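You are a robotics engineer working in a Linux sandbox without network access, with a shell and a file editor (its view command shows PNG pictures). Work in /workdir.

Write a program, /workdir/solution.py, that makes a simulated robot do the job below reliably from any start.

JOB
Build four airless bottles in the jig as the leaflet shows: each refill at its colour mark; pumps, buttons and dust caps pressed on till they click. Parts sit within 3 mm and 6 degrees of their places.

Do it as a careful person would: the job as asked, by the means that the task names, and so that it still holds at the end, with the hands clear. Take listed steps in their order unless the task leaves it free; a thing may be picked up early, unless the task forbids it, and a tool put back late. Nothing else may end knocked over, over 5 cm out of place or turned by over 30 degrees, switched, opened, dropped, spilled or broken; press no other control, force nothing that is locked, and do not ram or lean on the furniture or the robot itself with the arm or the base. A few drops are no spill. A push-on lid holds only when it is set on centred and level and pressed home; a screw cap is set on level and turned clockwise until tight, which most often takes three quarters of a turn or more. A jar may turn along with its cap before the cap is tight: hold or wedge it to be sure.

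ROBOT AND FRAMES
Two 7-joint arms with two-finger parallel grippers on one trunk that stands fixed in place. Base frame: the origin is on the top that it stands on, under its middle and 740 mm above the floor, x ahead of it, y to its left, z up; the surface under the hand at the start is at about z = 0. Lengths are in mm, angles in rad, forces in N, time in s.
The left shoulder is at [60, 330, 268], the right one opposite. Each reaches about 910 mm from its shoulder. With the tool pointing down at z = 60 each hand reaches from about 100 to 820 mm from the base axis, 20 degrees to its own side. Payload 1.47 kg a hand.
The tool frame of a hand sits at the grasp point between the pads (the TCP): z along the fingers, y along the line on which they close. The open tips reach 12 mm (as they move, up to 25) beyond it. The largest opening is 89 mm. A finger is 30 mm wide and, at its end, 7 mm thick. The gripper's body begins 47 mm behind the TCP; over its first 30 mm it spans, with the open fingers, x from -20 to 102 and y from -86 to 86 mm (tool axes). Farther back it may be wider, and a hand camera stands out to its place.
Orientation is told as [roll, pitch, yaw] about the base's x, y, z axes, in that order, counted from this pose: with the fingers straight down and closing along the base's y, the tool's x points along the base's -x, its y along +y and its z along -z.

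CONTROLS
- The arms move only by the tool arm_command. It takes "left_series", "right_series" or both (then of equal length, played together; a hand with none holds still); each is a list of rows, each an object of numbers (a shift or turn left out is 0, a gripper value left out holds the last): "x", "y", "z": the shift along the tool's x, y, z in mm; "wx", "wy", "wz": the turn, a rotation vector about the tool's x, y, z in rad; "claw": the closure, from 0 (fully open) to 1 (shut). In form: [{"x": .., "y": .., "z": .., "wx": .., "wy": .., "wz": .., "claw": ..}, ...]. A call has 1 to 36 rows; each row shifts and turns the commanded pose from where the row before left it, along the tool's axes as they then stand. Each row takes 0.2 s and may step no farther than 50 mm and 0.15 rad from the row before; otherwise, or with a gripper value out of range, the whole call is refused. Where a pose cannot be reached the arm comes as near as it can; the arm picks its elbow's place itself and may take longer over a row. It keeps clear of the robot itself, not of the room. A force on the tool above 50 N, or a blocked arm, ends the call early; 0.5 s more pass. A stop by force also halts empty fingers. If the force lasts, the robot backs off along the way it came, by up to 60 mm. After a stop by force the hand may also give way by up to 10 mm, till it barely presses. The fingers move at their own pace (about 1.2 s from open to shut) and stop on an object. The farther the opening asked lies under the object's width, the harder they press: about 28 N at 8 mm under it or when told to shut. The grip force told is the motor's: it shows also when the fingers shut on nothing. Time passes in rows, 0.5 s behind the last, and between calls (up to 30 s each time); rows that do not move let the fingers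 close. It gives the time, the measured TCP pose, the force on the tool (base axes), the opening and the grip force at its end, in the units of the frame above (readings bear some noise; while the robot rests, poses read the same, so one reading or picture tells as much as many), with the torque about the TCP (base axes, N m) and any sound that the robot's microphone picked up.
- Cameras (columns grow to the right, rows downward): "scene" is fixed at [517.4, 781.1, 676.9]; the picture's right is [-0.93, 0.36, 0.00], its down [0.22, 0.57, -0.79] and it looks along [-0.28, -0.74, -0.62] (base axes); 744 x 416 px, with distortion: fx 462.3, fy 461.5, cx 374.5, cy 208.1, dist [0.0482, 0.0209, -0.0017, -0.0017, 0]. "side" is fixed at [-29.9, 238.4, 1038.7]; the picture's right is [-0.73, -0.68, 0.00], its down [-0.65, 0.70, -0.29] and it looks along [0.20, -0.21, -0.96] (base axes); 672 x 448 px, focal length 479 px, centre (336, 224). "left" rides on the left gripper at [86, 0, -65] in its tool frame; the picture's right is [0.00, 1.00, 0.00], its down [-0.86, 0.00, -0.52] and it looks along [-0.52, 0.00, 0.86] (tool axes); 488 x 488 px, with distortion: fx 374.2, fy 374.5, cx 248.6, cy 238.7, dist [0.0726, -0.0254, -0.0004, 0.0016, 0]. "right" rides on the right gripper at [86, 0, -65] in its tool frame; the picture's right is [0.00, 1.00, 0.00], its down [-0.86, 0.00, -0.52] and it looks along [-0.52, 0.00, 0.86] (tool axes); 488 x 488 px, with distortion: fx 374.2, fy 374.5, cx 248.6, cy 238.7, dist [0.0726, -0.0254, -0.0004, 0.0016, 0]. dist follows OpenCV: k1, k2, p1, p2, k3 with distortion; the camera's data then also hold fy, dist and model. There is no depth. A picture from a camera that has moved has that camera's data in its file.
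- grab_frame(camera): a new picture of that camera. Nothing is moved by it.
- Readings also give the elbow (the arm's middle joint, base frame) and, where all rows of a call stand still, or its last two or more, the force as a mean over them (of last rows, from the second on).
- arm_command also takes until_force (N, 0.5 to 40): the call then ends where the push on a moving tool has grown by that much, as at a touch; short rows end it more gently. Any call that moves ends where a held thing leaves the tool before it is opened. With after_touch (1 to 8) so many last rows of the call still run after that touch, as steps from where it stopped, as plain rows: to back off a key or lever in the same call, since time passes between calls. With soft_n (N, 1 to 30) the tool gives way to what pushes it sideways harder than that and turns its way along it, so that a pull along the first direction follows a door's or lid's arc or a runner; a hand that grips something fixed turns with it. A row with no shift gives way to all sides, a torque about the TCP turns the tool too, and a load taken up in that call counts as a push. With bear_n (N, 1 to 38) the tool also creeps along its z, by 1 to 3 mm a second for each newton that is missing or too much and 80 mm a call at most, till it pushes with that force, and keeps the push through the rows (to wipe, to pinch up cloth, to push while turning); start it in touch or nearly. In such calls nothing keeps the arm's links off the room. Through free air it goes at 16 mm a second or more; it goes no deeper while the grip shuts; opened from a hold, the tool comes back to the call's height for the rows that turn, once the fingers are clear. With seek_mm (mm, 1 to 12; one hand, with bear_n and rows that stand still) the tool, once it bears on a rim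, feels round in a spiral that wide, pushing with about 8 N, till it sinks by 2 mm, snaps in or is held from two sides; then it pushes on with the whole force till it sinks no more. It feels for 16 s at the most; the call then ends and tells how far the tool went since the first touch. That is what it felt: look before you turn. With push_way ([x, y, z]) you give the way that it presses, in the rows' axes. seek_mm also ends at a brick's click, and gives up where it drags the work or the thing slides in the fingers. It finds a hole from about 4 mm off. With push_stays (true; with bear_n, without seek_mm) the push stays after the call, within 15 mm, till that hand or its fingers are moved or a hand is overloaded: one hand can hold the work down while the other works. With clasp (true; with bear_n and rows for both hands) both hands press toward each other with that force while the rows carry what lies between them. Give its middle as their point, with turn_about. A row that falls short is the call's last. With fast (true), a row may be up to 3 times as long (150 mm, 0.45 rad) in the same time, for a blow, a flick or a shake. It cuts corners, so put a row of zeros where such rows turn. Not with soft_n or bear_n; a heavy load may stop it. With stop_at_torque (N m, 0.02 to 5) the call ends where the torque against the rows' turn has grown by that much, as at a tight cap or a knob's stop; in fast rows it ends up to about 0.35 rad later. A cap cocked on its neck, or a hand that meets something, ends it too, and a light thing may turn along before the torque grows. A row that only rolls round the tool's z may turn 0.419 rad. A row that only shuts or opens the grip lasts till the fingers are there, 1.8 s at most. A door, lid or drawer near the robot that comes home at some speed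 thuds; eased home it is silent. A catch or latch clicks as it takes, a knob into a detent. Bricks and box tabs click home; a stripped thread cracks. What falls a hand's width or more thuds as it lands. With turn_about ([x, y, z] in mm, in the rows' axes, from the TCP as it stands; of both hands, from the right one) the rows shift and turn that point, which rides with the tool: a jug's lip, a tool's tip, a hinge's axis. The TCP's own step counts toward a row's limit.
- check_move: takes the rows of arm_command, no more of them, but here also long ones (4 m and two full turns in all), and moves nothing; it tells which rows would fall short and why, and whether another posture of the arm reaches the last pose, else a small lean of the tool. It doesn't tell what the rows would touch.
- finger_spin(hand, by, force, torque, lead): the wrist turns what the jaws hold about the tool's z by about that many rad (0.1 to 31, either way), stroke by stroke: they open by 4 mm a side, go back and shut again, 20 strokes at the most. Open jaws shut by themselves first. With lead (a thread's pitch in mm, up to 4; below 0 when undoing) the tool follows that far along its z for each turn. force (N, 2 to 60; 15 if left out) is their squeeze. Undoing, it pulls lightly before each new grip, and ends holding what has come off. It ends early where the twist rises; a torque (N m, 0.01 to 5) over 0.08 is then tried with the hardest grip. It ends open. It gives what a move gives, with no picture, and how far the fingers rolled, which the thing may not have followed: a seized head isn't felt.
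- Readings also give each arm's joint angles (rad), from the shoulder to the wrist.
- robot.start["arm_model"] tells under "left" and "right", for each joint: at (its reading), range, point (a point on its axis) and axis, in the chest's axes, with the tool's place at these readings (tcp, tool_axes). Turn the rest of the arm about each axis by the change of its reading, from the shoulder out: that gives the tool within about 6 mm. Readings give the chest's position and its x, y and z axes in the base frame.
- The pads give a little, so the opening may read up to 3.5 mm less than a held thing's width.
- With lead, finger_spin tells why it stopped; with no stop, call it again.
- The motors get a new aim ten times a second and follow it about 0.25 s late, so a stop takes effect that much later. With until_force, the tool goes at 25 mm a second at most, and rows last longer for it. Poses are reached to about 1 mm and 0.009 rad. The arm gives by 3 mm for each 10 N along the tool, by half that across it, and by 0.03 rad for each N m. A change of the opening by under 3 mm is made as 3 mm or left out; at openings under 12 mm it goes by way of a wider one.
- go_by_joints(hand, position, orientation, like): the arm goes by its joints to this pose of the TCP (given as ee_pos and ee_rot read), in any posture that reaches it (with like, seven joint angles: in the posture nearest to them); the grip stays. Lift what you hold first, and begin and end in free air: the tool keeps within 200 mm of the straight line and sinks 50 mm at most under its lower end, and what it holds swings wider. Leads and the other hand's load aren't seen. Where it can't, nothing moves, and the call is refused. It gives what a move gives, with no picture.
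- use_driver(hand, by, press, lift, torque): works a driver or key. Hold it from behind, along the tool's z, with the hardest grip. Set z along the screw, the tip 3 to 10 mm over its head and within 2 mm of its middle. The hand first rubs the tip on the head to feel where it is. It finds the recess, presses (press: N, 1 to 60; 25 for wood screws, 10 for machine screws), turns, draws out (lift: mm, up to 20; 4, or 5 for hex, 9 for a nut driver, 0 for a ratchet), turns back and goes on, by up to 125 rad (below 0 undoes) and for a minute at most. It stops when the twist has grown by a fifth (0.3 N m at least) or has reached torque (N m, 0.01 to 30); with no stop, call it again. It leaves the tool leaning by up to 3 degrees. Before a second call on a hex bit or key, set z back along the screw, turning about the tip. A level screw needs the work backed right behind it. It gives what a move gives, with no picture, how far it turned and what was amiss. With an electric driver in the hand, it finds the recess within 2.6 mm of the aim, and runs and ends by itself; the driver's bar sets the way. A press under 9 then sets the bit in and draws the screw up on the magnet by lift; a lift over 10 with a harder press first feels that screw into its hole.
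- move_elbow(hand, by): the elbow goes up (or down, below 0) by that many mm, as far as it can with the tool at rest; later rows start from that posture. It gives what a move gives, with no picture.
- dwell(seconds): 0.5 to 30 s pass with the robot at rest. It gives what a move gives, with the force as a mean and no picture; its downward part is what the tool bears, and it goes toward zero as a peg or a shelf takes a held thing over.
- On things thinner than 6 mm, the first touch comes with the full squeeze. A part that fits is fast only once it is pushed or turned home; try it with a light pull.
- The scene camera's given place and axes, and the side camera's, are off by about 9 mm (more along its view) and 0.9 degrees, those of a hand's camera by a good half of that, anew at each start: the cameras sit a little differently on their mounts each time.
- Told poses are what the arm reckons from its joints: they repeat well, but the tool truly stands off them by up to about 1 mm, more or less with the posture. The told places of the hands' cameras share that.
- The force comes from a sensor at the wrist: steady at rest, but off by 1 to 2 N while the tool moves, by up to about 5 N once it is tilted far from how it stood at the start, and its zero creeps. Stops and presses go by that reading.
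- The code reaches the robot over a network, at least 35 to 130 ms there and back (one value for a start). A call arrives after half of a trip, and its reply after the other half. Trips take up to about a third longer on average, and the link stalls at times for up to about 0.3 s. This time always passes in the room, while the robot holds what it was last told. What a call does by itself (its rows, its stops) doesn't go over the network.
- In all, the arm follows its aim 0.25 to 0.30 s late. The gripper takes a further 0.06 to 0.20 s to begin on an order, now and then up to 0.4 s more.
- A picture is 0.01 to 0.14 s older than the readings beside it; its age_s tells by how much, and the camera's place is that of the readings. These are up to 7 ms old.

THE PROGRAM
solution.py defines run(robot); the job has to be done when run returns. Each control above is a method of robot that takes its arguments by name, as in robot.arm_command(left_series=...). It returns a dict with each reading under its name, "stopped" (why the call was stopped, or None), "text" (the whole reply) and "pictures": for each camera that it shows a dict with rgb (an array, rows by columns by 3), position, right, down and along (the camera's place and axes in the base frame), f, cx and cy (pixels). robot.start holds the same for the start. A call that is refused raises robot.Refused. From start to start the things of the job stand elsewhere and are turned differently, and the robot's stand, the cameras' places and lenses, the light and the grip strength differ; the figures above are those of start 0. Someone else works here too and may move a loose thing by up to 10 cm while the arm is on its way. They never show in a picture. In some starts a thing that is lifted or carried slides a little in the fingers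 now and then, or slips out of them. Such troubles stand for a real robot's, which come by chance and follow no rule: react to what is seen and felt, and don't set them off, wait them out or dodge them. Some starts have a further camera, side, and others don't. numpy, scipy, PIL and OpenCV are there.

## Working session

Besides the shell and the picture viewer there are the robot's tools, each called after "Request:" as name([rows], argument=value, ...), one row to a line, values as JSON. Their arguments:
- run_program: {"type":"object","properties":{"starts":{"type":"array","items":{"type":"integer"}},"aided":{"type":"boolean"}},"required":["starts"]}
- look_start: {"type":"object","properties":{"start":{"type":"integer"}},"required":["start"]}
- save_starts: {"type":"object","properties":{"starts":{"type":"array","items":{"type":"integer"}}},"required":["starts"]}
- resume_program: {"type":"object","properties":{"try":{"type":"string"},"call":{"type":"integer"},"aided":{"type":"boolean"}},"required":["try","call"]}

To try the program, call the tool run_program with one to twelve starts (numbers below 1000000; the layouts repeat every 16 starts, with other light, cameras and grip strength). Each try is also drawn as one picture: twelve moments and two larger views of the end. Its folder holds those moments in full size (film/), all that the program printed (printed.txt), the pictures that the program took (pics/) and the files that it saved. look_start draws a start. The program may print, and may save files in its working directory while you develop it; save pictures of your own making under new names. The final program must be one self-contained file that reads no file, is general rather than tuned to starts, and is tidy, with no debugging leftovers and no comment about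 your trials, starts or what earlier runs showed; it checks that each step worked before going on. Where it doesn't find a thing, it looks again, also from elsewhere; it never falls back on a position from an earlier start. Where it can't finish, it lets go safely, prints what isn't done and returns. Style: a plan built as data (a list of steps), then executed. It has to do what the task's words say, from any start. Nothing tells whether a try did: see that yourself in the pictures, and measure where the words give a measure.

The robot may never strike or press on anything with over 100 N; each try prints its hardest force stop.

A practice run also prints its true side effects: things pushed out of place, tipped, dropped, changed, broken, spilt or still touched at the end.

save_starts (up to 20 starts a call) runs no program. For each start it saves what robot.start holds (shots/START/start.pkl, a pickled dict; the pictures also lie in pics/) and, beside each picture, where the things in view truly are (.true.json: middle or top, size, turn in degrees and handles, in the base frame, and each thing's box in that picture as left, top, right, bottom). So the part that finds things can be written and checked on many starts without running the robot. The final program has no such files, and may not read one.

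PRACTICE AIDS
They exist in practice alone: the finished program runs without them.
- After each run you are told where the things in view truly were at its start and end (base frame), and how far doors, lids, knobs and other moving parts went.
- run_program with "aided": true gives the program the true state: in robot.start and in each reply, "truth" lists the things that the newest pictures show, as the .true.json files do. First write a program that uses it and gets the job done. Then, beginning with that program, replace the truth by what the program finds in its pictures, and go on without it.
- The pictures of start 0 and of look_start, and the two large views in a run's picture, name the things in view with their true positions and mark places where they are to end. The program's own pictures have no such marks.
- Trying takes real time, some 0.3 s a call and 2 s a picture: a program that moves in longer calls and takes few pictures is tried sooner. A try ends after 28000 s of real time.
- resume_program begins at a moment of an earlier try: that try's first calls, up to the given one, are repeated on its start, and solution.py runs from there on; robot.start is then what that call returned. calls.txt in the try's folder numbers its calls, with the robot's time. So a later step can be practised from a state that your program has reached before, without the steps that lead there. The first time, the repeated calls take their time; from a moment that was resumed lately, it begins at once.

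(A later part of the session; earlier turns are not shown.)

```bash
cd /workdir && cat src/i_grip.py
```

```text
# ------------------------------------------------------------------------------- choosing the grip

PAD_HALF_WIDTH, PAD_LENGTH = 15.0, 39.0
GRIP_FROM = {SHELL: 52, REFILL: 59, PUMP: 4, BUTTON: 4.5, CAP: 14}      # the fingers stay above this height of a part
FREE_FALL = {REFILL: 13.0}      # a refill is let go this far above its seat, where the fingers meet the shell
ROLLS = np.array([pose(turn(roll * UP)) for roll in np.linspace(0, 2 * np.pi, 24, endpoint=False)])


@dataclass
class Move:
    """How a part gets to a goal: the tool's place in the part's frame, the way up from there, and the postures above both ends."""
    arm: Arm
    part: Part
    goal: Part
    opening: float
    at_pick: np.ndarray
    lift: np.ndarray
    above_pick: np.ndarray
    above_goal: np.ndarray


def grips(shape, pitches, anywhere):
    """Places of the tool in a part's frame at these pitches from its axis, the better ones first."""
    _, _, top = shape.bands[0]
    heights, tip, found = np.arange(0.5, top), tip_reach(2 * shape.radius), []
    lows = {GRIP_FROM[shape], max(top / 2 - 12, 2), 2} if anywhere else {GRIP_FROM[shape]}
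    for (rank, pitch), low, depth, aside in itertools.product(enumerate(pitches), lows, (10, 5, 2), (0, 8, -8)):
        if abs(pitch) > 0.7 and aside or abs(pitch) < 0.1 and depth < 10:
            continue
        height = low + depth * abs(math.cos(pitch)) + PAD_HALF_WIDTH * abs(math.sin(pitch)) - aside * math.sin(pitch)
        axes = tool_axes(0, pitch)
        frame = pose(axes, (height if abs(pitch) < 1.6 else top - height) * UP - (tip - depth) * axes[:, 2] + aside * axes[:, 0])
        x, _, z = place(inverse(frame), heights[:, None] * UP).T
        bearing = ((abs(x) < PAD_HALF_WIDTH) & (z < tip) & (z > tip - PAD_LENGTH)).sum()
        if bearing >= 6:
            found.append((rank + 25 / bearing + 1.5 / depth + 0.3 * abs(aside), frame))
    return [frame for _, frame in sorted(found, key=lambda option: option[0])]


def lengthwise_grips(shape):
    """Places of the tool in a part's frame from which the fingers close on its two ends."""
    axes = [np.column_stack([-side * EY, side * UP, -EX]) for side in (1, -1)]
    return [pose(axis, shape.height / 2 * UP + (tip_reach(shape.height) - depth) * EX) for depth in (7, 4, 1) for axis in axes]


def best_approach(arm, frames, load, ways, near=None):
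    """Of these tool poses, the best that the arm can come to in a straight line: (cost, index, way, posture at its start) or None."""
    room, options = arm.world.room_for(frames, load), []
    costs = 6 / (2 + np.clip(room, 0, 12)) + frames[:, 2, 2]
    for i in sorted(np.flatnonzero(room > 0), key=lambda i: costs[i] + 0.3 * arm.random.uniform())[:40]:
        for way in ways(frames[i]):
            if found := arm.approach(frames[i], way, load, near=near):
                options.append((costs[i] + found[0], i, way, found[1]))
                break
        if len(options) == 8:
            break
    return min(options, key=lambda option: option[0], default=None)


def plan_move(rig, part, goals, choices):
    """The best way to bring the part to one of the goals with one of these grips, or None."""
    rise = CRUISE + 10 - min(part.foot[2], part.at(part.shape.height)[2]) + part.shape.radius * (not part.upright)

    def ways_up(frame):
        return [rise * UP] + ([rise * unit(UP - frame[:3, 2]) / unit(UP - frame[:3, 2])[2]] if -0.97 < frame[2, 2] < 0 else [])

    for grip, spare in itertools.product(choices if goals else (), rig.care.spares):
        picks, drops = part.frame @ ROLLS @ grip, np.concatenate([goal.frame @ ROLLS @ grip for goal in goals])
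        width = part.carried(inverse(picks[0])).width
        opening = min(width + spare, WIDEST)
        picks, load = picks[rig.world.room_for(picks, gripper_balls(width), [part]) > 0], gripper_balls(opening)
        if not len(picks) or rig.world.room_for(drops, load).max() <= 0:
            continue
        moves = []
        for arm in rig.arms.values():
            pick = best_approach(arm, picks, load, ways_up)
            drop = pick and best_approach(arm, drops, load, lambda frame: [CRUISE * UP], pick[3])
            if drop:
                goal = goals[drop[1] // len(ROLLS)]
                cost = pick[0] + drop[0] + 0.7 * (abs(arm.other.posture - arm.other.rest).max() > 0.1)
                moves.append((cost, Move(arm, part, goal, opening, inverse(part.frame) @ picks[pick[1]], *pick[2:], drop[3])))
        for _, move in sorted(moves, key=lambda option: option[0]):
            arm, laden = move.arm, np.vstack([gripper_balls(width), part.carried(inverse(part.frame @ move.at_pick)).balls()])
            if arm.route(arm.posture, move.above_pick, arm.load(), 150) and arm.route(move.above_pick, move.above_goal, laden, 150):
                return move
    return None


def open_spots(world, part):
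    """A few places on the mat with room all round, the roomiest and handiest first."""
    cells = floor_cells(world, world.mat_low + 45, world.mat_high - 60)[::8, ::8].reshape(-1, 3) + MAT_TOP * UP
    others = [other.gap(cells + 10 * UP) for other in world.loose if other is not part]
    room = np.min(others + [box_gap(cells + 10 * UP, *box) for box in world.boxes()], 0)
    from_foot = np.hypot(cells[:, 0] - FOOT[0], abs(cells[:, 1]) + FOOT[1])
    merit = np.minimum(room, 90) - 0.06 * np.linalg.norm(cells - part.centre, axis=1) - 0.3 * np.maximum(300 - from_foot, 0)
    spots = []
    for i in np.argsort(-merit):
        if room[i] > part.shape.radius + 25 and len(spots) < 5 and all(np.linalg.norm(cells[i] - spot) > 70 for spot in spots):
            spots.append(cells[i])
    return spots


def resting_places(world, part, tilt, drop=0.0):
    """The part at the open spots, tilted this far from upright to various sides, and raised by drop."""
    axes = [turn(yaw * UP) @ turn(tilt * EY) @ UP for yaw in (YAWS[::2] if tilt else [0])]
    middles = [(spot * [1, 1, 0], axis) for spot in open_spots(world, part) for axis in axes]
    return [part_at(part.shape, middle + (resting_height(part.shape, middle, axis[None, None], world).item() + drop) * UP, axis) for middle, axis in middles]


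def plan_seating(rig, part, seat):
    """A move to the seat. A plain cylinder has to stand first, as only then do its ends show for sure."""
    if part.shape.plain and part.axis[2] < 0.7:
        return None
    goal = Part(part.shape, seat.at(FREE_FALL.get(part.shape, 0)), UP)
    return plan_move(rig, part, [goal], grips(part.shape, (0, 0.2, -0.2, 0.4, -0.4, 0.6), False))


def plan_standing_up(rig, part):
    """A move that sets the part down upright, or else so little tilted that it rights itself."""
    safe_tilt = 0.5 * math.atan2(2 * part.shape.radius, part.shape.height)
    choices = grips(part.shape, (0, 0.4, -0.4, 0.8, 0.95, 0.65, 1.05, -0.7), True)
    return (plan_move(rig, part, resting_places(rig.world, part, 0), choices)
            or plan_move(rig, part, resting_places(rig.world, part, safe_tilt, 2), grips(part.shape, safe_tilt + np.array([0.8, 0.95, 0.6]), True)))


def plan_laying_down(rig, part):
    """A move that lays the part where it can be stood up from."""
    world, loose = rig.world, rig.world.loose
    choices = grips(part.shape, (1.57, 1.25, 1.9, 2.2, 2.45, 0.9, 1.75, 2.05, -1.25, -1.9, -2.3, -0.9), True) + lengthwise_grips(part.shape)
    for drop in (0, 4):
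        goals = resting_places(world, part, np.pi / 2, drop)
        for _ in range(5):
            if not (move := plan_move(rig, part, goals, choices)):
                break
            laid = move.goal.carried(pose(origin=-drop * UP))
            world.loose = [laid if other is part else other for other in loose]
            onward, world.loose = plan_standing_up(rig, laid), loose
            if onward:
                return move
            goals.remove(move.goal)
    return None


def next_move(rig, parts, seat):
    """The next move that brings one of these parts toward the seat, and whether it ends there."""
    for rig.care in (AMPLE, TIGHT):
        for part in parts:
            if move := plan_seating(rig, part, seat):
                return move, True
        for planner, part in itertools.product((plan_standing_up, plan_laying_down), parts):
            if move := planner(rig, part):
                return move, False
    crowding = [other for other in rig.world.loose if other not in parts and min(np.linalg.norm(other.centre - part.centre) for part in parts) < 85]
    for planner, other in itertools.product((plan_standing_up, plan_laying_down), crowding):
        if move := planner(rig, other):
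            return move, False
    raise Trouble(f"no {seat.shape.name} can be reached")
```

```bash
cd /workdir && cat src/d_arm.py
```

```text
# -------------------------------------------------------------------------------------- the arms

HOME = np.array([0.0, -0.3, 0.0, 1.9, 0.0, 1.4, 0.0])
JOINT_COST = np.array([1.0, 1.0, 0.7, 0.7, 0.5, 0.4, 0.15])
WIDEST = 89.0
YAWS = np.linspace(-np.pi, np.pi, 12, endpoint=False)
CRUISE = 95.0       # above the tallest loose part
TRUNK_BALLS = np.array([(-0.2 * z, 0, z, 58 if z < 140 else 35) for z in range(0, 500, 30)]
                       + [(52, 0, 105, 40)] + [(FOOT[0], y, 3, 66) for y in (FOOT[1], -FOOT[1])], float)


@dataclass(frozen=True)
class Care:
    """How much room the arms allow themselves."""
    body_margin: float      # to the robot itself
    spares: tuple           # by how much the open fingers may be wider than a part


AMPLE, TIGHT = Care(22.0, (18, 9)), Care(16.0, (9, 5.5))


class Rig:
    """The robot with its latest readings."""

    def __init__(self, robot, world):
        self.robot, self.world, self.state = robot, world, dict(robot.start)
        self.arms = {hand: Arm(self, hand) for hand in HANDS}
        self.clicks = 0
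        self.care = AMPLE

    def call(self, control, **arguments):
        reply = getattr(self.robot, control)(**arguments)
        self.state.update(reply)
        self.clicks += any(sound in str(reply.get("heard")) for sound in ("snap", "click"))
        return reply


class Arm:
    def __init__(self, rig, hand):
        self.rig, self.world, self.hand = rig, rig.world, hand
        self.mount = CAMERA_MOUNT       # where the camera truly sits in the tool frame
        self.slack = np.zeros(7)        # how far the joints truly stand beyond their readings
        self.held = None                # the part in the fingers, in the tool frame
        self.aim = self.told            # the pose last commanded
        self.rest = None                # the posture in which it waits while the other arm works
        self.barred = []                # postures that the robot has refused
        self.random = np.random.default_rng(0)

    def reading(self, name):
        return np.array(self.rig.state[f"{self.hand}_{name}"], float)

    @property
    def other(self):
        return self.rig.arms[HANDS[1 - HANDS.index(self.hand)]]

    @property
    def posture(self):
        return self.reading("joint angles") + self.slack

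    @property
    def opening(self):
        return float(self.reading("grip_width"))

    @property
    def force(self):
        return self.reading("ft_force")

    @property
    def told(self):
        return pose(Rotation.from_euler("xyz", self.reading("ee_rot")).as_matrix() @ FINGERS_DOWN, self.reading("ee_pos"))

    @property
    def error(self):
        return tool_error(self.hand, self.reading("joint angles"), self.slack)

    @property
    def tool(self):
        return self.told @ self.error

    def load(self):
        """Balls round the gripper and what it holds, in the tool frame."""
        balls = gripper_balls(self.opening)
        return balls if self.held is None else np.vstack([balls, self.held.balls()])

    def balls(self, postures, load):
        frames = link_frames(self.hand, postures)
        links, tools = frames[:, BALL_LINK], tool_poses(self.hand, frames)
        centres = np.concatenate([np.einsum("nbij,bj->nbi", links[..., :3, :3], BALL_CENTRE) + links[..., :3, 3],
                                  load[:, :3] @ tools[:, :3, :3].transpose(0, 2, 1) + tools[:, None, :3, 3]], 1)
        return centres, np.r_[BALL_RADIUS, load[:, 3]], np.r_[BALL_LINK, np.full(len(load), 7)]

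    def balls_in_sight(self):
        """Balls round the parts of the robot that may show in this hand's pictures, apart from its fingers."""
        (own, own_radii, links), (theirs, their_radii, _) = (arm.balls(arm.posture, arm.load()) for arm in (self, self.other))
        return np.vstack([np.column_stack([own[0], own_radii])[links < 6], np.column_stack([theirs[0], their_radii]), TRUNK_BALLS])

    def clearance(self, postures, load, ignore=(), floor=-np.inf):
        """For each posture, the room left over to the things, to the robot itself and to a floor at that height."""
        centres, radii, links = self.balls(postures, load)
        moving, outer, inner = links > 1, links > 4, links < 3
        gaps = [(self.world.gap(centres[:, moving], ignore) - ball_margin(radii[moving])).min(1),
                (centres[:, outer, 2] - radii[outer]).min(1) - floor]
        theirs, their_radii, _ = self.other.balls(self.other.posture if self.other.rest is None else self.other.rest, self.other.load())
        for a, a_radii, b, b_radii in ((centres[:, outer], radii[outer], centres[:, inner], radii[inner]), (centres[:, moving], radii[moving], theirs, their_radii)):
            squares = (a ** 2).sum(-1)[:, :, None] + (b ** 2).sum(-1)[:, None] - 2 * a @ b.transpose(0, 2, 1)
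            gaps.append((np.sqrt(np.maximum(squares, 0)) - a_radii[:, None] - b_radii).min((1, 2)) - self.rig.care.body_margin)
        gaps += [100 * (abs(np.atleast_2d(postures) - barred) @ JOINT_COST - 0.3) for barred in self.barred]
        return np.min(gaps, 0)

    def best_postures(self, target, load, ignore=(), near=None):
        """Free postures at the target as (cost, posture), the most natural first; near is the posture to come from."""
        found = postures_for(self.hand, target)
        cost = 0.5 * (found[:, 2] ** 2 + found[:, 4] ** 2) + np.maximum(0.4 - found[:, 5], 0)
        cost += 0.25 * abs(found - (self.posture if near is None else near)) @ JOINT_COST
        cost += 4 * np.maximum(0.3 - np.minimum(found - JOINT_LOW, JOINT_HIGH - found), 0).sum(1)
        for batch in np.split(np.argsort(cost), (24, 80, 200))[:3]:
            if len(batch):
                room = self.clearance(found[batch], np.empty((0, 4)), ignore)
                free = room > 0
                free[free] = self.clearance(found[batch[free]], load, ignore) > 0 if free.any() else False
                total = cost[batch] + np.maximum(25 - room, 0) / 25
                if free.any():
                    return [(total[i], found[batch[i]]) for i in np.argsort(total) if free[i]]
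        return []

    def approach(self, target, way, load, ignore=(), near=None):
        """Cost and posture of the best start, shifted by way, for a straight and free move to the target; or None."""
        for cost, posture in self.best_postures(target, load, ignore, near)[:13:6]:
            path = follow(self.hand, posture, moved(target, way))
            if path is not None and self.clearance(path, load, ignore).min() > 0:
                return cost, path[-1]
        return None

    def route(self, start, goal, load, effort):
        """Postures to pass on a free way from one posture to another, or None."""
        ends = self.clearance([start, goal], load, floor=CRUISE - 18)

        def free(a, b, wanted):
            way = np.linspace(a, b, 3 + int(abs(b - a) @ JOINT_COST / 0.035))
            from_ends = [abs(way - end) @ JOINT_COST for end in (start, goal)]
            needed = np.min([np.full(len(way), wanted)] + [room - 1.5 + 40 * far for room, far in zip(ends, from_ends)], 0)
            return all((self.clearance(way[i::4], load, floor=CRUISE - 18) > needed[i::4]).all() for i in (2, 0, 1, 3) if i < len(way))

        def shortened(path, wanted):
            last = max(i for i in range(1, len(path)) if i == 1 or free(path[0], path[i], wanted))
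            return [path[last]] + (shortened(path[last:], wanted) if last < len(path) - 1 else [])

        def nearest(tree, posture):
            return min(tree, key=lambda path: abs(path[-1] - posture) @ JOINT_COST)

        for wanted, rounds in ((18, effort // 5), (6, effort)):
            if free(start, goal, wanted):
                return [goal]
            trees = [[start]], [[goal]]
            for i in range(rounds):
                middle = start + self.random.uniform() * (goal - start)
                aim = middle + self.random.uniform() * (HOME - middle) * (JOINT_COST > 0.2) + min(0.15 + i / 80, 1) * self.random.normal(size=7)
                path = nearest(trees[i % 2], aim)
                via = path[-1] + (aim - path[-1]) * min(1, self.random.uniform(0.3, 1.5) / (abs(aim - path[-1]) @ JOINT_COST))
                if within_limits(via) and free(path[-1], via, wanted):
                    trees[i % 2].append(path + [via])
                    facing = nearest(trees[1 - i % 2], via)
                    if free(via, facing[-1], wanted):
                        whole = path + [via] + facing[::-1]
                        return shortened(whole[::-1] if i % 2 else whole, wanted)
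        return None

    def go(self, goal, route=None):
        """Go by the joints to a posture, in legs short enough to keep to the checked way."""
        route = route or self.route(self.posture, goal, self.load(), 600)
        if route is None:
            self.barred.append(goal)
            raise NoWay(f"the {self.hand} arm finds no free way")
        if self.other.rest is not None:
            self.other.park()
        for corner in route:
            start = self.posture
            legs = np.linspace(start, corner, 2 + int((abs(corner - start) * JOINT_COST ** 0.5).max() / 0.7))
            for a, b in zip(legs, legs[1:]):
                self.leg(a, b)

    def leg(self, start, end, halvings=4):
        """One move by the joints; what the robot refuses is asked for in halves."""
        like = end - self.slack
        target = tool_pose(self.hand, like)
        try:
            reply = self.rig.call("go_by_joints", hand=self.hand, position=target[:3, 3].tolist(), like=like.tolist(),
                                  orientation=Rotation.from_matrix(target[:3, :3] @ FINGERS_DOWN).as_euler("xyz").tolist())
        except self.rig.robot.Refused as refusal:
            if not halvings:
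                self.barred.append(end)
                raise NoWay(f"the {self.hand} arm's move was refused: {refusal}") from None
            self.leg(start, (start + end) / 2, halvings - 1)
            self.leg((start + end) / 2, end, halvings - 1)
        else:
            self.note_aim(target, reply)
            self.expect_no_stop(reply)

    def reach(self, targets, dearest=np.inf):
        """Go to the most natural of these tool poses."""
        load = self.load()
        targets = [target for target in targets if self.world.room_for(target, load) > 12 and (place(target, load[:, :3])[:, 2] - load[:, 3]).min() > CRUISE]
        options = sorted((option for target in targets for option in self.best_postures(target, load)[:2]), key=lambda o: o[0])
        for posture in [posture for cost, posture in options if cost < dearest][:4]:
            route = self.route(self.posture, posture, load, 250)
            if route is not None:
                return self.go(posture, route)
        raise NoWay(f"the {self.hand} arm can't reach its aim")

    def park(self):
        if self.rest is None:
            self.reach([pose(tool_axes(yaw), place(MIRROR[self.hand], (310, -400, 470))) for yaw in YAWS])
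            self.rest = self.posture
        elif abs(self.posture - self.rest).max() > 0.1:
            self.go(self.rest)

    def expect_no_stop(self, reply):
        if reply["stopped"]:
            raise Trouble(f"the {self.hand} arm was {reply['stopped']}")

    def stands_off(self, aim, by):
        """Whether the tool is farther from the aim than the force on it accounts for."""
        return np.linalg.norm(aim[:3, 3] - self.told[:3, 3]) > by + np.linalg.norm(self.force)

    def note_aim(self, aim, reply):
        self.aim = self.told if reply["stopped"] or self.stands_off(aim, 2.5) else aim

    def command(self, rows, aim, **options):
        try:
            reply = self.rig.call("arm_command", **{f"{self.hand}_series": rows}, **options)
        except self.rig.robot.Refused as refusal:
            raise Trouble(f"the {self.hand} arm's move was refused: {refusal}") from None
        self.note_aim(aim, reply)
        if "until_force" not in options or "force" not in str(reply["stopped"]):
            self.expect_no_stop(reply)
        if not reply["stopped"] and self.stands_off(aim, 5):
            self.barred.append(self.posture)
            raise NoWay(f"the {self.hand} arm fell short of its aim")

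    def line(self, target, step=30.0, **options):
        """Lead the commanded pose straight to the target."""
        start, end = self.aim, target @ inverse(self.error)
        shift, spin = end[:3, 3] - start[:3, 3], rotvec(start[:3, :3].T @ end[:3, :3])
        count = min(34, max(1, math.ceil(np.linalg.norm(shift) / step), math.ceil(np.linalg.norm(spin) / 0.12)))
        steps = [np.r_[between(start, end, i / count)[:3, :3].T @ shift, spin] / count for i in range(count)]
        self.command([dict(zip(("x", "y", "z", "wx", "wy", "wz"), row.tolist())) for row in steps], end, **options)

    def feel_to(self, target, force=4.0):
        """Move straight toward the target till something is touched; tells how far short of it the tool stays."""
        way = unit(target[:3, 3] - self.tool[:3, 3])
        self.line(target, 2.0, until_force=force)
        return float((target[:3, 3] - self.tool[:3, 3]) @ way)

    def set_opening(self, opening):
        self.command([{"claw": float(np.clip(1 - opening / WIDEST, 0, 1))}], self.aim)

    def view(self):
        return View(self.rig.call("grab_frame", camera=self.hand)["pictures"][self.hand], self)
```

```bash
cd /workdir && cat src/j_skill.py src/k_plan.py
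```

```text
# --------------------------------------------------------------------------------- handling a part

SQUEEZE = 9.0           # how far under a part's width the fingers are told to close
HOVER = 22.0            # the gap between a part and its bottle while both are measured
HARDEST_PUSH = 42.0
ENTRY = {SHELL: 22, REFILL: 70, PUMP: 10, BUTTON: 7, CAP: 28}       # how far above its seat a part first meets what it goes into or over
CLICKS = (PUMP, BUTTON, CAP)
SIDE_STEPS = [np.zeros(3)] + [radius * turn(a * UP) @ EX for radius, count in ((0.9, 6), (1.8, 10), (2.8, 12)) for a in np.arange(count) * 2.4]


def seat_of(world, shape, hole):
    return Part(shape, place(world.jig, (0, SLOTS[hole], shape.seat)), UP, world.colours[hole] if shape is REFILL else None)


def confirm(arm, part):
    """Measure a loose part anew from where the hand is."""
    world = arm.world
    seen = refit_at_rest(part, [arm.view()], world, world.loose + world.fitted)
    if seen.score < max(LIKELY, 0.65 * part.score) or np.linalg.norm(seen.centre - part.centre) > 6:
        raise Trouble(f"the {part.shape.name} is not where it was seen")
    part.foot, part.axis, part.score = seen.foot, seen.axis, seen.score


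def check_hold(arm):
    if abs(arm.opening - arm.held.width) > 3.5:
        raise Trouble(f"the {arm.held.shape.name} is not in the fingers")


def pick(move):
    arm, part = move.arm, move.part
    arm.go(move.above_pick)
    arm.set_opening(move.opening)
    confirm(arm, part)
    arm.line(moved(part.frame @ move.at_pick, 45 * unit(move.lift)))
    confirm(arm, part)
    target = part.frame @ move.at_pick
    arm.line(moved(target, 40 * unit(move.lift)))
    if arm.feel_to(target) > 2.5:
        raise Trouble(f"the fingers met something on their way to the {part.shape.name}")
    arm.set_opening(part.carried(inverse(arm.tool)).width - SQUEEZE)
    held = part.carried(inverse(arm.tool))
    arm.held = part_at(part.shape, held.centre * [1, 0, 1], unit(held.axis * (EY if abs(held.axis[1]) > 0.7 else 1 - EY)))
    arm.held.colour = part.colour
    arm.world.loose.remove(part)
    check_hold(arm)
    arm.line(moved(arm.tool, move.lift), 20)
    check_hold(arm)


def measure_hold(arm, seat=None):
    """Look how the part lies in the fingers; returns how far the bottle with this seat stands off its place in the same view."""
    check_hold(arm)
    view, expected, plan = arm.view(), arm.held, outline_plan(arm.held.shape, 2.5)
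    points, tangents, weights = bottle_edges(arm.world, seat, view) if seat else (np.empty((0, 3)), np.empty((0, 3)), np.empty(0))
    weights = weights * view.shows(view.project(points))
    view.clear[:] = 1

    def held(values):
        return part_at(expected.shape, expected.centre + values[:3], turn(values[3:6] / 100) @ expected.axis)

    def outline(view, values):
        return joined([own_edges(view, values), (points + values[6:], tangents, weights * ~held(values).carried(view.tool).hides(points, view.eye))])

    def own_edges(view, values):
        return visible_edges(held(values).carried(view.tool), view, plan, [])

    down = unit(-view.tool[2, :3] * [1, 0, 1])
    fits = [fit_edges([view], outline, np.r_[slide * down, np.zeros(6)], (1.2, 0.4, 1.5, 0.3, 3, 0.3, 1.3, 1.3, 0.3), (2.5, 1.5, 1, 0.7, 0.5)) for slide in (0, 3, 6, 9, 13)]
    values = max(fits, key=lambda values: edge_match([view], own_edges, values) - 0.008 * np.linalg.norm(values[:3]))
    arm.held = held(values)
    arm.held.colour, arm.held.score = expected.colour, edge_match([view], own_edges, values)
    return values[6:]


def bottle_edges(world, seat, view):
    """The edges of what a part is to go into or onto."""
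    below = [part for part in world.fitted if np.linalg.norm((part.foot - seat.foot)[:2]) < 10]
    if below:
        return joined([visible_edges(part, view, outline_plan(part.shape, 2.5), [p for p in world.fitted if p is not part]) for part in below[-2:]])
    points, tangents = joined([circle(seat.at(-seat.shape.seat), UP, HOLE_MOUTH, 40), (place(world.jig, JIG_EDGES[0]), JIG_EDGES[1] @ world.jig[:3, :3].T)])
    covered = np.any([part.hides(points, view.eye) for part in world.fitted], 0)
    return points, tangents, 1.0 * (np.linalg.norm(points - seat.foot, axis=1) < 75) * ~covered


def tool_for(arm, goal):
    """The tool's pose, nearest to its present one, that puts the held part at the goal."""
    tool = arm.tool
    axes = swing(tool[:3, :3] @ arm.held.axis, goal.axis) @ tool[:3, :3]
    return pose(axes, goal.foot - axes @ arm.held.foot)


def aim(arm, seat):
    """Bring the held part over its seat, measuring both; returns the seat as the hand's camera has it."""
    aimed = seat
    for _ in range(4):
        hover = moved(tool_for(arm, aimed), (ENTRY[seat.shape] + HOVER) * UP)
        arm.line(hover, 15)
        aimed = seat.carried(pose(origin=measure_hold(arm, seat)))
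        after = moved(tool_for(arm, aimed), (ENTRY[seat.shape] + HOVER) * UP)
        if np.linalg.norm(after[:3, 3] - hover[:3, 3]) < 1.5 and angle(after[:3, 2], hover[:3, 2]) < 0.03:
            return aimed
    raise Trouble(f"the {seat.shape.name} doesn't keep still in the fingers")


def push(arm, home, force):
    """Push straight down through this tool pose in small steps till it clicks, or till the force or the travel is used up."""
    clicks, lead = arm.rig.clicks, moved(home, (arm.tool[2, 3] - home[2, 3]) * UP)
    for _ in range(40):
        offset = arm.tool[:3, 3] - home[:3, 3]
        if arm.rig.clicks > clicks or arm.force[2] > force or offset[2] < -4:
            break
        lead = moved(lead, -0.4 * offset * [1, 1, 0] - 1.5 * UP)
        arm.line(lead)
    arm.line(moved(home, (arm.tool[2, 3] - home[2, 3]) * UP), 6)


def let_go(arm, opening, rise):
    arm.set_opening(opening)
    arm.held = None
    arm.line(moved(arm.tool, rise * UP), 20)


def feel_way_in(arm, target):
    """Lower the held part to the target, trying a little aside wherever it catches; returns the step aside that let it in."""
    clicks = arm.rig.clicks
    for aside in SIDE_STEPS:
        arm.line(moved(target, aside + (arm.tool[2, 3] - target[2, 3] + 2.5 * aside.any()) * UP))
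        if any(arm.feel_to(moved(target, aside), force) < 3.5 or arm.rig.clicks > clicks for force in (5, 7)):
            return aside
        check_hold(arm)
        arm.line(moved(arm.tool, 1.5 * UP))
    raise Trouble(f"the {arm.held.shape.name} doesn't go in")


def insert(move, seat):
    """Put the held part on its seat and press it home; tells whether it has clicked."""
    arm, shape, clicks = move.arm, seat.shape, move.arm.rig.clicks
    arm.go(move.above_goal)
    home = tool_for(arm, aim(arm, seat))
    target = moved(home, FREE_FALL.get(shape, -1.0) * UP)
    if arm.world.room_for(moved(target, 3 * UP), gripper_balls(arm.opening)) < -2:
        raise Trouble(f"the {shape.name} has shifted too far in the fingers")
    arm.line(moved(home, (ENTRY[shape] + 4) * UP), 10)
    home = moved(home, feel_way_in(arm, target))
    if shape in CLICKS and arm.rig.clicks == clicks:
        push(arm, home, HARDEST_PUSH)
    let_go(arm, move.opening, 60)
    return arm.rig.clicks > clicks


def set_down(arm, goal, above_goal, opening):
    """Put the held part down on the mat and note how it has come to rest; a lying one still points the same way."""
    world = arm.world
    arm.go(above_goal)
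    measure_hold(arm)
    target = tool_for(arm, goal)
    arm.line(moved(target, 14 * UP), 20)
    if arm.feel_to(moved(target, -8 * UP), 3) > 16:
        raise Trouble(f"something is in the way of the {goal.shape.name}")
    part = arm.held.carried(arm.tool)
    let_go(arm, opening, CRUISE)
    world.loose.append(part)
    review(arm.rig, part.centre, look_round(arm.rig, part.centre, part.axis))
    for seen in world.loose:
        if seen.shape is part.shape and seen.shape.plain and abs(seen.axis[2]) < 0.3 and seen.axis @ part.axis < -0.8 and seen.gap(part.centre) < 10:
            seen.turn_over()


def put_aside(arm):
    """Put down whatever the hand holds."""
    held, opening = arm.held, min(arm.held.width + 12, WIDEST)
    for tilt, drop in ((0, 2), (0.3, 4), (np.pi / 2, 4), (0.8, 6)):
        goals = resting_places(arm.world, held.carried(arm.tool), tilt, drop)
        frames = np.array([goal.frame @ ROLLS @ inverse(held.frame) for goal in goals]).reshape(-1, 4, 4)
        if goals and (way := best_approach(arm, frames, gripper_balls(opening), lambda frame: [CRUISE * UP])):
            return set_down(arm, goals[way[1] // len(ROLLS)], way[3], opening)
    raise NoWay(f"there is no room to put the {held.shape.name} down")


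def press_with_fingertips(rig, seat):
    """Press on the part that rests on this seat; tells whether it has clicked, or sits as low as it should."""
    arm, clicks = arms_near(rig, seat.foot)[0], rig.clicks
    top = seat.at(seat.shape.bands[1][2] if seat.shape is PUMP else seat.shape.height)
    arm.reach([pose(tool_axes(yaw), top + 90 * UP) for yaw in YAWS])
    arm.set_opening({SHELL: 20, PUMP: 10}.get(seat.shape, 0))
    home = pose(arm.tool[:3, :3], top + tip_reach(arm.opening) * UP)
    arm.line(moved(home, 25 * UP))
    arm.feel_to(home)
    push(arm, home, HARDEST_PUSH if seat.shape in CLICKS else 12)
    height = arm.tool[2, 3] - home[2, 3]
    arm.line(moved(home, 60 * UP))
    return rig.clicks > clicks or -2 < height < (0.8 if seat.shape in CLICKS else 2)


def seen_on_seat(seat, views, world):
    """The part that the views show on this seat or a little above it, or None."""
    fits = [refit(seat.carried(pose(origin=rise * UP)), views, (1.5, 1.5, 1.5, 2, 2, 0), (2.5, 1.5, 1, 1), world.fitted) for rise in (0, 3, 6, 9, 13)]
    best = max(fits, key=lambda part: part.score - 0.004 * abs(part.foot[2] - seat.foot[2]))
    return best if best.score > LIKELY else None


def come_free(arm):
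    """After a mishap: open the fingers if the part is gone or already sits in its bottle, and rise."""
    over_jig = arm.world.over_jig(arm.tool[:3, 3], 30)
    if arm.held is not None:
        part = arm.held.carried(arm.tool)
        seated = part.upright and any(np.linalg.norm(part.foot - seat_of(arm.world, part.shape, hole).foot) < 4 for hole in range(len(SLOTS)))
        if seated or abs(arm.opening - arm.held.width) > 3.5:
            arm.set_opening(max(arm.opening, arm.held.width + 6))
            arm.held = None
    lowest = (place(arm.tool, arm.load()[:, :3])[:, 2] - arm.load()[:, 3]).min()
    needed = JIG_TOP + CAP.seat + CAP.height + 20 if over_jig else CRUISE + 5
    if lowest < needed:
        arm.feel_to(moved(arm.tool, (needed - lowest) * UP), 20)


# ---------------------------------------------------------------------------------------- the plan

TRIES = 6       # of a step


def prepare(rig, attempt):
    take_stock(rig, measure_workplace(rig))


def choose_move(rig, seat):
    """The next move toward filling this seat, and whether it ends there."""
    parts = [part for part in rig.world.loose if part.shape is seat.shape and part.colour == seat.colour]
    if not parts:
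        raise Trouble(f"no {seat.shape.name} is to be seen")
    return next_move(rig, sorted(parts, key=lambda part: (part.score < SURE, not part.upright, np.linalg.norm(part.centre - seat.centre))), seat)


def check_seat(rig, seat, views, clicked):
    """Make sure that the part sits on its seat, pressing it home if it stands proud or hasn't clicked."""
    part = seen_on_seat(seat, views, rig.world)
    if not clicked and (part is None or part.foot[2] > seat.foot[2] + 2):
        part = seen_on_seat(seat, views + look_round(rig, seat.centre), rig.world)
        if part is None:
            raise Trouble(f"the {seat.shape.name} is not on its seat")
    if not clicked and (seat.shape in CLICKS or part.foot[2] > seat.foot[2] + 2) and not press_with_fingertips(rig, seat):
        raise Trouble(f"the {seat.shape.name} doesn't go home")


def bring_to_seat(rig, seat):
    """Fetch a part, standing it up first if need be, and put it on the seat."""
    for _ in range(6):
        move, final = choose_move(rig, seat)
        pick(move)
        if final:
            clicked = insert(move, seat)
            return check_seat(rig, seat, [move.arm.view()], clicked)
        set_down(move.arm, move.goal, move.above_goal, move.opening)
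    raise Trouble(f"the {seat.shape.name} can't be brought into a handy position")


def fit_part(rig, attempt, shape, hole):
    """Fill one seat. After a mishap the part may already be there, or anywhere else."""
    world, seat = rig.world, seat_of(rig.world, shape, hole)
    views = look_round(rig, seat.centre) if attempt else []
    if views and seen_on_seat(seat, views, world):
        check_seat(rig, seat, views, False)
    else:
        if attempt:
            take_stock(rig, [view for arm in rig.arms.values() for view in survey(rig, arm, SURVEYS[0])])
        if attempt and shape in missing_shapes(world):
            search_jig(rig, shape)
        if attempt and shape in missing_shapes(world):
            take_stock(rig, [view for arm in rig.arms.values() for view in survey(rig, arm, SURVEYS[1])])
        bring_to_seat(rig, seat)
    world.fitted.append(seat)


def clear_hands(rig, attempt=0):
    for arm in rig.arms.values():
        come_free(arm)
        if arm.held is not None:
            put_aside(arm)
    for arm in rig.arms.values():
        arm.park()


@dataclass
class Step:
    title: str
    action: object
    arguments: tuple = ()


def build_plan():
    fitting = [Step(f"fit the {shape.name} of bottle {hole + 1}", fit_part, (shape, hole)) for shape in SHAPES for hole in range(4)]
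    return [Step("find the jig and the parts", prepare), *fitting, Step("bring the hands clear", clear_hands)]


def carry_out(rig, step):
    """Try the step till it works; returns what kept it from working, or None."""
    trouble = None
    for attempt in range(TRIES):
        try:
            if attempt:
                clear_hands(rig)
            return step.action(rig, attempt, *step.arguments)
        except Trouble as new:
            trouble = new
            print(f"{step.title}: {trouble}")
    return trouble


def run(robot):
    rig, plan = Rig(robot, World()), build_plan()
    for done, step in enumerate(plan):
        if carry_out(rig, step):
            carry_out(rig, plan[-1])
            print("Not done: " + "; ".join(step.title for step in plan[done:-1]))
            return
```

```bash
cd /workdir && cat src/a_head.py src/c_world.py src/h_look.py
```

```text
"""Build four airless bottles in the jig, in the leaflet's order.

The hand cameras are calibrated on the jig and find the loose parts from above. The plan is a list
of steps, one for each part; a step finds the part again, stands it up if need be, carries it to its
bottle, seats it and checks the result. Lengths are in mm, angles in rad, forces in N, and poses
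are 4 x 4 matrices in the base frame.
"""
import itertools
import math
from dataclasses import dataclass, field
from functools import lru_cache

import cv2
import numpy as np
from scipy import ndimage, optimize
from scipy.spatial.transform import Rotation

HANDS = ("left", "right")
EX, EY, UP = np.eye(3)


class Trouble(Exception):
    """Something did not work out; the step may be tried again."""


class NoWay(Trouble):
    """The arm could not get where it was to go; it has touched nothing."""


# ------------------------------------------------------------------------------------ geometry

def unit(v):
    v = np.asarray(v, float)
    return v / np.maximum(np.linalg.norm(v, axis=-1, keepdims=True), 1e-12)


def turn(rotvec):
    return Rotation.from_rotvec(rotvec).as_matrix()


def rotvec(matrix):
    return Rotation.from_matrix(matrix).as_rotvec()


def pose(axes=np.eye(3), origin=(0, 0, 0)):
    out = np.eye(4)
    out[:3, :3], out[:3, 3] = axes, origin
    return out


def moved(frame, shift):
    return pose(frame[:3, :3], frame[:3, 3] + shift)


def place(frame, points):
    return np.asarray(points, float) @ frame[:3, :3].T + frame[:3, 3]


def inverse(frame):
    return pose(frame[:3, :3].T, -frame[:3, :3].T @ frame[:3, 3])


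def between(a, b, share):
    """The pose that lies this share of the way from a to b."""
    return pose(a[:3, :3] @ turn(share * rotvec(a[:3, :3].T @ b[:3, :3])), a[:3, 3] + share * (b[:3, 3] - a[:3, 3]))


def angle(a, b):
    return math.acos(np.clip(unit(a) @ unit(b), -1, 1))


def swing(a, b):
    """The smallest rotation that takes direction a to direction b."""
    axis = np.cross(a, b)
    return turn(angle(a, b) * unit(axis if np.linalg.norm(axis) > 1e-9 else across(a)[0]))


def across(axis):
    """Two unit vectors at right angles to the axis and to each other."""
    u = unit(np.cross(axis, EX if abs(axis[0]) < 0.8 else EY))
    return u, np.cross(axis, u)


FINGERS_DOWN = np.diag([-1.0, 1.0, -1.0])


def tool_axes(yaw, tilt=0.0):
    """Fingers down, turned by yaw, then tilted about the closing line (above 0 lifts the camera's side)."""
    return turn(yaw * UP) @ turn(tilt * EY) @ FINGERS_DOWN


# ------------------------------------------------------------------------------ parts and workplace

@dataclass(frozen=True)
class Shape:
    """A round part. Heights count from its lower end as it stands in the bottle."""
    name: str
    bands: tuple        # radius, lower and upper height of each cylinder that it is made of, as they show
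    seat: float         # how far its lower end lies above the jig's top in the finished bottle
    clear: bool = False
    rings: tuple = ()   # radius and height of further circles that show on it
    faint: tuple = ()   # the bands whose sides hardly show

    @property
    def radius(self):
        return self.bands[0][0]

    @property
    def height(self):
        return self.bands[-1][2]

    @property
    def plain(self):
        """Whether its outline is the same either way round."""
        return len(self.bands) == 1


SHELL = Shape("shell", ((16.55, 1, 74),), -22, clear=True, rings=((13.8, 74),))
REFILL = Shape("refill", ((13.05, 2, 69), (8.05, 69.5, 79.2)), -18)
PUMP = Shape("pump", ((16.4, 0, 18), (13.4, 18, 25.4), (3.25, 25.8, 35.6)), 52, faint=(0, 2))
BUTTON = Shape("button", ((11.5, 0.2, 16.6),), 81)
CAP = Shape("dust cap", ((16.6, 0, 32.8),), 70, clear=True)
SHAPES = (SHELL, REFILL, PUMP, BUTTON, CAP)


@dataclass(eq=False)
class Part:
    shape: Shape
    foot: np.ndarray
    axis: np.ndarray
    colour: str = None
    score: float = 0.0

    def at(self, height):
        return self.foot + height * self.axis

    @property
    def upright(self):
        return self.axis[2] > 0.995

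    @property
    def frame(self):
        """At its foot, with z along its axis and, unless it stands, y level."""
        side = EY if abs(self.axis[2]) > 0.995 else unit(np.cross(self.axis, UP))
        ahead = unit(np.cross(side, self.axis))
        return pose(np.column_stack([ahead, np.cross(self.axis, ahead), self.axis]), self.foot)

    @property
    def centre(self):
        return self.at(self.shape.height / 2)

    @property
    def width(self):
        """For a part in the tool frame: its size between the fingers."""
        return self.shape.height if abs(self.axis[1]) > 0.7 else 2 * self.shape.radius

    def turn_over(self):
        self.foot, self.axis = self.at(self.shape.height), -self.axis

    def carried(self, motion):
        return Part(self.shape, place(motion, self.foot), motion[:3, :3] @ self.axis, self.colour, self.score)

    def gap(self, points):
        offset = points - self.foot
        along = offset @ self.axis
        aside = np.sqrt(np.maximum((offset ** 2).sum(-1) - along ** 2, 0))
        return np.min([corner_gap(aside - r, np.maximum(low - along, along - high)) for r, low, high in self.shape.bands], 0)

    def hides(self, points, eye):
        return hidden(self.shape, self.foot, self.axis, points, eye)

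    def balls(self):
        radius, height = self.shape.radius, self.shape.height
        return np.array([[*self.at(h), radius] for h in np.linspace(radius / 2, height - radius / 2, 2 + int(height // 20))])


def dot(a, b):
    return (a * b).sum(-1, keepdims=True)


def hidden(shape, foot, axis, points, eye):
    """Which of the points lie behind such a part, seen from the eye."""
    offset, way = points - foot, eye - points
    height, climb = dot(offset, axis), dot(way, axis) + 1e-9
    offset, way = offset - height * axis, way - climb * axis
    closest, out = -dot(offset, way) / (dot(way, way) + 1e-9), False
    for radius, low, high in shape.bands:
        ends = (low + 0.3 - height) / climb, (high - 0.3 - height) / climb
        first, last = np.maximum(np.minimum(*ends), 0), np.minimum(np.maximum(*ends), 1)
        passing = offset + np.minimum(np.maximum(closest, first), last) * way
        out = out | (last > first) & (dot(passing, passing) < (radius - 0.3) ** 2)
    return out[..., 0]


def corner_gap(*overhangs):
    """Distance from a box-like body, given how far a point lies beyond each of its faces."""
    return np.sqrt(sum(np.maximum(o, 0) ** 2 for o in overhangs)) + np.minimum(np.max(overhangs, 0), 0)


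def box_gap(points, frame, low, high):
    local = place(inverse(frame), points)
    return corner_gap(*np.moveaxis(np.maximum(np.subtract(low, local), local - high), -1, 0))


MAT_SIZE, MAT_TOP = np.array([320.0, 880.0]), 10.0
WALL_BEYOND_MAT = np.array([218.0, 205.0])
JIG_LOW, JIG_HIGH = np.array([-45.0, -126.0, -28.0]), np.array([31.0, 126.0, 0.0])
JIG_TOP = 38.0
LEAFLET_SIZE, LEAFLET_LEAN = np.array([420.0, 305.0]), 0.52


@dataclass
class World:
    """What is known of the workplace. Till the mat is found, a small one keeps the arms well off the walls."""
    mat_low: tuple = (100, -300)
    mat_high: tuple = (420, 300)
    jig: np.ndarray = None          # frame on its top, amid the holes; y runs along the row
    leaflet: np.ndarray = None      # frame on the table, amid its lower edge; y runs along that edge
    colours: list = None            # of the marks, in the order of the holes
    loose: list = field(default_factory=list)
    fitted: list = field(default_factory=list)

    def inside_mat(self, points):
        """How far the points lie within the mat's outline; below 0 outside it."""
        return np.minimum(points[..., :2] - self.mat_low, self.mat_high - points[..., :2]).min(-1)

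    def over_jig(self, points, margin=0.0):
        if self.jig is None:
            return np.zeros(np.shape(points)[:-1], bool)
        local = (points[..., :2] - self.jig[:2, 3]) @ self.jig[:2, :2]
        return ((local > JIG_LOW[:2] - margin) & (local < JIG_HIGH[:2] + margin)).all(-1)

    def floor(self, points):
        return np.maximum(MAT_TOP * (self.inside_mat(points) > 0), JIG_TOP * self.over_jig(points))

    def wall_gap(self, points):
        sides = np.maximum([-self.mat_low[1], self.mat_high[1] + 100] + WALL_BEYOND_MAT[1], 190 - FOOT[1])
        return np.min([self.mat_high[0] + WALL_BEYOND_MAT[0] - points[..., 0], points[..., 1] + sides[0], sides[1] - points[..., 1]], 0)

    def boxes(self):
        """The jig and the leaflet with its stand, each as a frame and two opposite corners."""
        out = [] if self.jig is None else [(self.jig, JIG_LOW, JIG_HIGH)]
        if self.leaflet is not None:
            half, sheet = LEAFLET_SIZE[0] / 2, self.leaflet @ pose(turn(LEAFLET_LEAN * EY))
            out += [(sheet, (-1, -half, 0), (5, half, LEAFLET_SIZE[1])), (self.leaflet, (0, -half, 0), (205, half, 4)),
                    (self.leaflet, (95, 30 - half, 0), (205, half - 30, 165))]
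        return out

    def room_gap(self, points):
        """Distance to the table, the mat, the walls, the leaflet, the jig and the robot's trunk and feet."""
        x, y, z = np.moveaxis(points, -1, 0)
        gaps = [z, box_gap(points, np.eye(4), [*self.mat_low, -50], [*self.mat_high, MAT_TOP]), self.wall_gap(points),
                corner_gap(np.hypot(x, y) - 50, z - 130), np.hypot(x + 20 + 0.2 * z, y) - 45, box_gap(points, np.eye(4), (0, -28, 80), (78, 28, 125)),
                corner_gap(np.hypot(x - FOOT[0], abs(y) + FOOT[1]) - 64, z - 12)]
        if self.leaflet is None:
            gaps.append(corner_gap(0.85 * (self.mat_high[0] - x) + 0.52 * z - 20, z - 300))
        return np.min(gaps + [box_gap(points, *box) for box in self.boxes()], 0)

    def gap(self, points, ignore=()):
        out = self.room_gap(points)
        for part in self.loose + self.fitted:
            near = ((points - part.centre) ** 2).sum(-1) < 150 ** 2
            if part not in ignore and near.any():
                out[near] = np.minimum(out[near], part.gap(points[near]))
        return out

    def room_for(self, frames, balls, ignore=()):
        """The room left over round these balls when they ride on each of the frames."""
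        centres = balls[:, :3] @ np.swapaxes(frames[..., :3, :3], -1, -2) + frames[..., None, :3, 3]
        return (self.gap(centres, ignore) - ball_margin(balls[:, 3])).min(-1)


def ball_margin(radius):
    """The room that a ball of the robot needs round its middle."""
    return radius + np.clip(0.3 * radius, 1, 12)


# ------------------------------------------------------------------------------------ looking round

STRAIGHT_DOWN = 0.54        # the tool's tilt at which its camera looks straight down
JIG_VIEWS = ((0, 0.1, 270), (1.0, 0.5, 200), (2.1, -0.1, 230), (3.1, 0.3, 320), (-2.1, 0.1, 190), (-1.0, -0.1, 300), (-1.6, 0.5, 260))
SURVEYS = (((0, 160, 320), (40, 200, 360, 520, 680, 840)),      # where to look, from the mat's corner: as a rule, and farther afield
           ((-90, 70, 230, 390), (-70, 80, 225, 370, 510, 655, 800, 950)))


def look(arm, spot, distance, tilts=(STRAIGHT_DOWN, 0.25, 0.0, -0.25), yaws=YAWS):
    """A list with a view of the spot at the first of these tilts that the arm can reach; empty if there is none."""
    for tilt in tilts:
        frames = [pose(tool_axes(yaw, tilt)) for yaw in yaws]
        try:
            arm.reach([moved(frame, spot - place(frame @ CAMERA_MOUNT, (0, 0, distance))) for frame in frames], 3.0)
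        except NoWay:
            continue
        return [arm.view()]
    return []


def arms_near(rig, spot):
    return [rig.arms[hand] for hand in (HANDS if spot[1] > 0 else HANDS[::-1])]


def look_round(rig, spot, facing=EX, count=3):
    """Slanting views of a spot from up to so many sides, the first two along this direction and against it."""
    views, first = [], math.atan2(facing[1], facing[0])
    for yaw, arm in itertools.product(first + np.array([0, 3.14, 1.57, -1.57, 0.8, -0.8, 2.35, -2.35]), arms_near(rig, spot)):
        if len(views) < count and all(angle(view.frame[:3, 0], turn(yaw * UP) @ EY) > 0.45 for view in views):
            views += look(arm, spot, 210, (-0.25, -0.05, 0.15), (yaw - 0.3, yaw, yaw + 0.3))
    return views


def survey(rig, arm, grid=SURVEYS[0]):
    """Views from above of this arm's side of the mat."""
    spots = [np.array([*(rig.world.mat_low + (x, y)), MAT_TOP]) for i, y in enumerate(grid[1]) for x in grid[0][::(-1) ** i]]
    return [view for spot in spots if arms_near(rig, spot)[0] is arm for view in look(arm, spot, 330) or look(arm, spot, 420)]


def measure_workplace(rig):
    """Find the jig, calibrate the cameras on it, measure the mat and the leaflet; returns the views taken."""
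    world, views = rig.world, []
    for arm in rig.arms.values():
        arm.park()
    for spot in ((260, 120, 0), (260, -120, 0), (340, 200, 0), (180, 60, 0), (340, -200, 0), (260, 350, 0), (260, -350, 0)):
        views += look(arms_near(rig, spot)[0], spot, 450)
        if found := find_jig(views):
            break
    else:
        raise Trouble("the jig is not to be seen")
    world.jig, world.colours = found
    world.mat_low = world.jig[:2, 3] - JIG_ON_MAT
    world.mat_high = world.mat_low + MAT_SIZE
    for arm in arms_near(rig, spot):
        for yaw, tilt, distance in JIG_VIEWS:
            views += look(arm, world.jig[:3, 3], distance, (tilt,), (yaw - 0.3, yaw, yaw + 0.3))
        views += survey(rig, arm)
    world.jig = calibrate(views, world.jig, world.colours)
    measure_mat(views, world)
    measure_leaflet(views, world)
    return views


def missing_shapes(world):
    parts = world.loose + world.fitted
    short = [shape for shape in SHAPES if sum(part.shape is shape for part in parts) < len(SLOTS)]
    return short or [REFILL] * (not set(COLOURS) <= {part.colour for part in parts})


def take_stock(rig, views):
    """Note the loose parts that these views show, with a closer look at whatever is doubtful or doesn't stand upright."""
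    world = rig.world
    world.loose, rest = find_parts(views, world, world.fitted)
    for part in [part for part in world.loose if part.score < SURE or not part.upright]:
        review(rig, part.centre, look_round(rig, part.centre, part.axis) + views_of_spot(views, part.centre, 2))
    for spot in [lump.mean(0) + 15 * UP for lump in sorted(rest, key=len, reverse=True)[:8]]:
        if missing_shapes(world):
            review(rig, spot, look_round(rig, spot) + views_of_spot(views, spot, 2))


def search_jig(rig, shape):
    """Look whether such a part has fallen onto the jig."""
    world = rig.world
    views = [view for y in (-70, 70) for view in look_round(rig, place(world.jig, (0, y, 15)), world.jig[:3, 0], 2)]
    views += [view for y in (-70, 70) for view in look(arms_near(rig, place(world.jig, (0, y, 0)))[0], place(world.jig, (0, y, 0)), 280)]
    if part := find_on_jig(views, world, [shape]):
        world.loose.append(part)


def review(rig, spot, views, reach=30):
    """Replace what is noted near this spot by what these views show there."""
    world = rig.world
    others = [part for part in world.loose if np.linalg.norm((part.centre - spot)[:2]) > reach]
    found, _ = find_parts(views, world, others + world.fitted, spot[:2] - reach - 25, spot[:2] + reach + 25, ALL_RESTS)
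    world.loose = others + found
```

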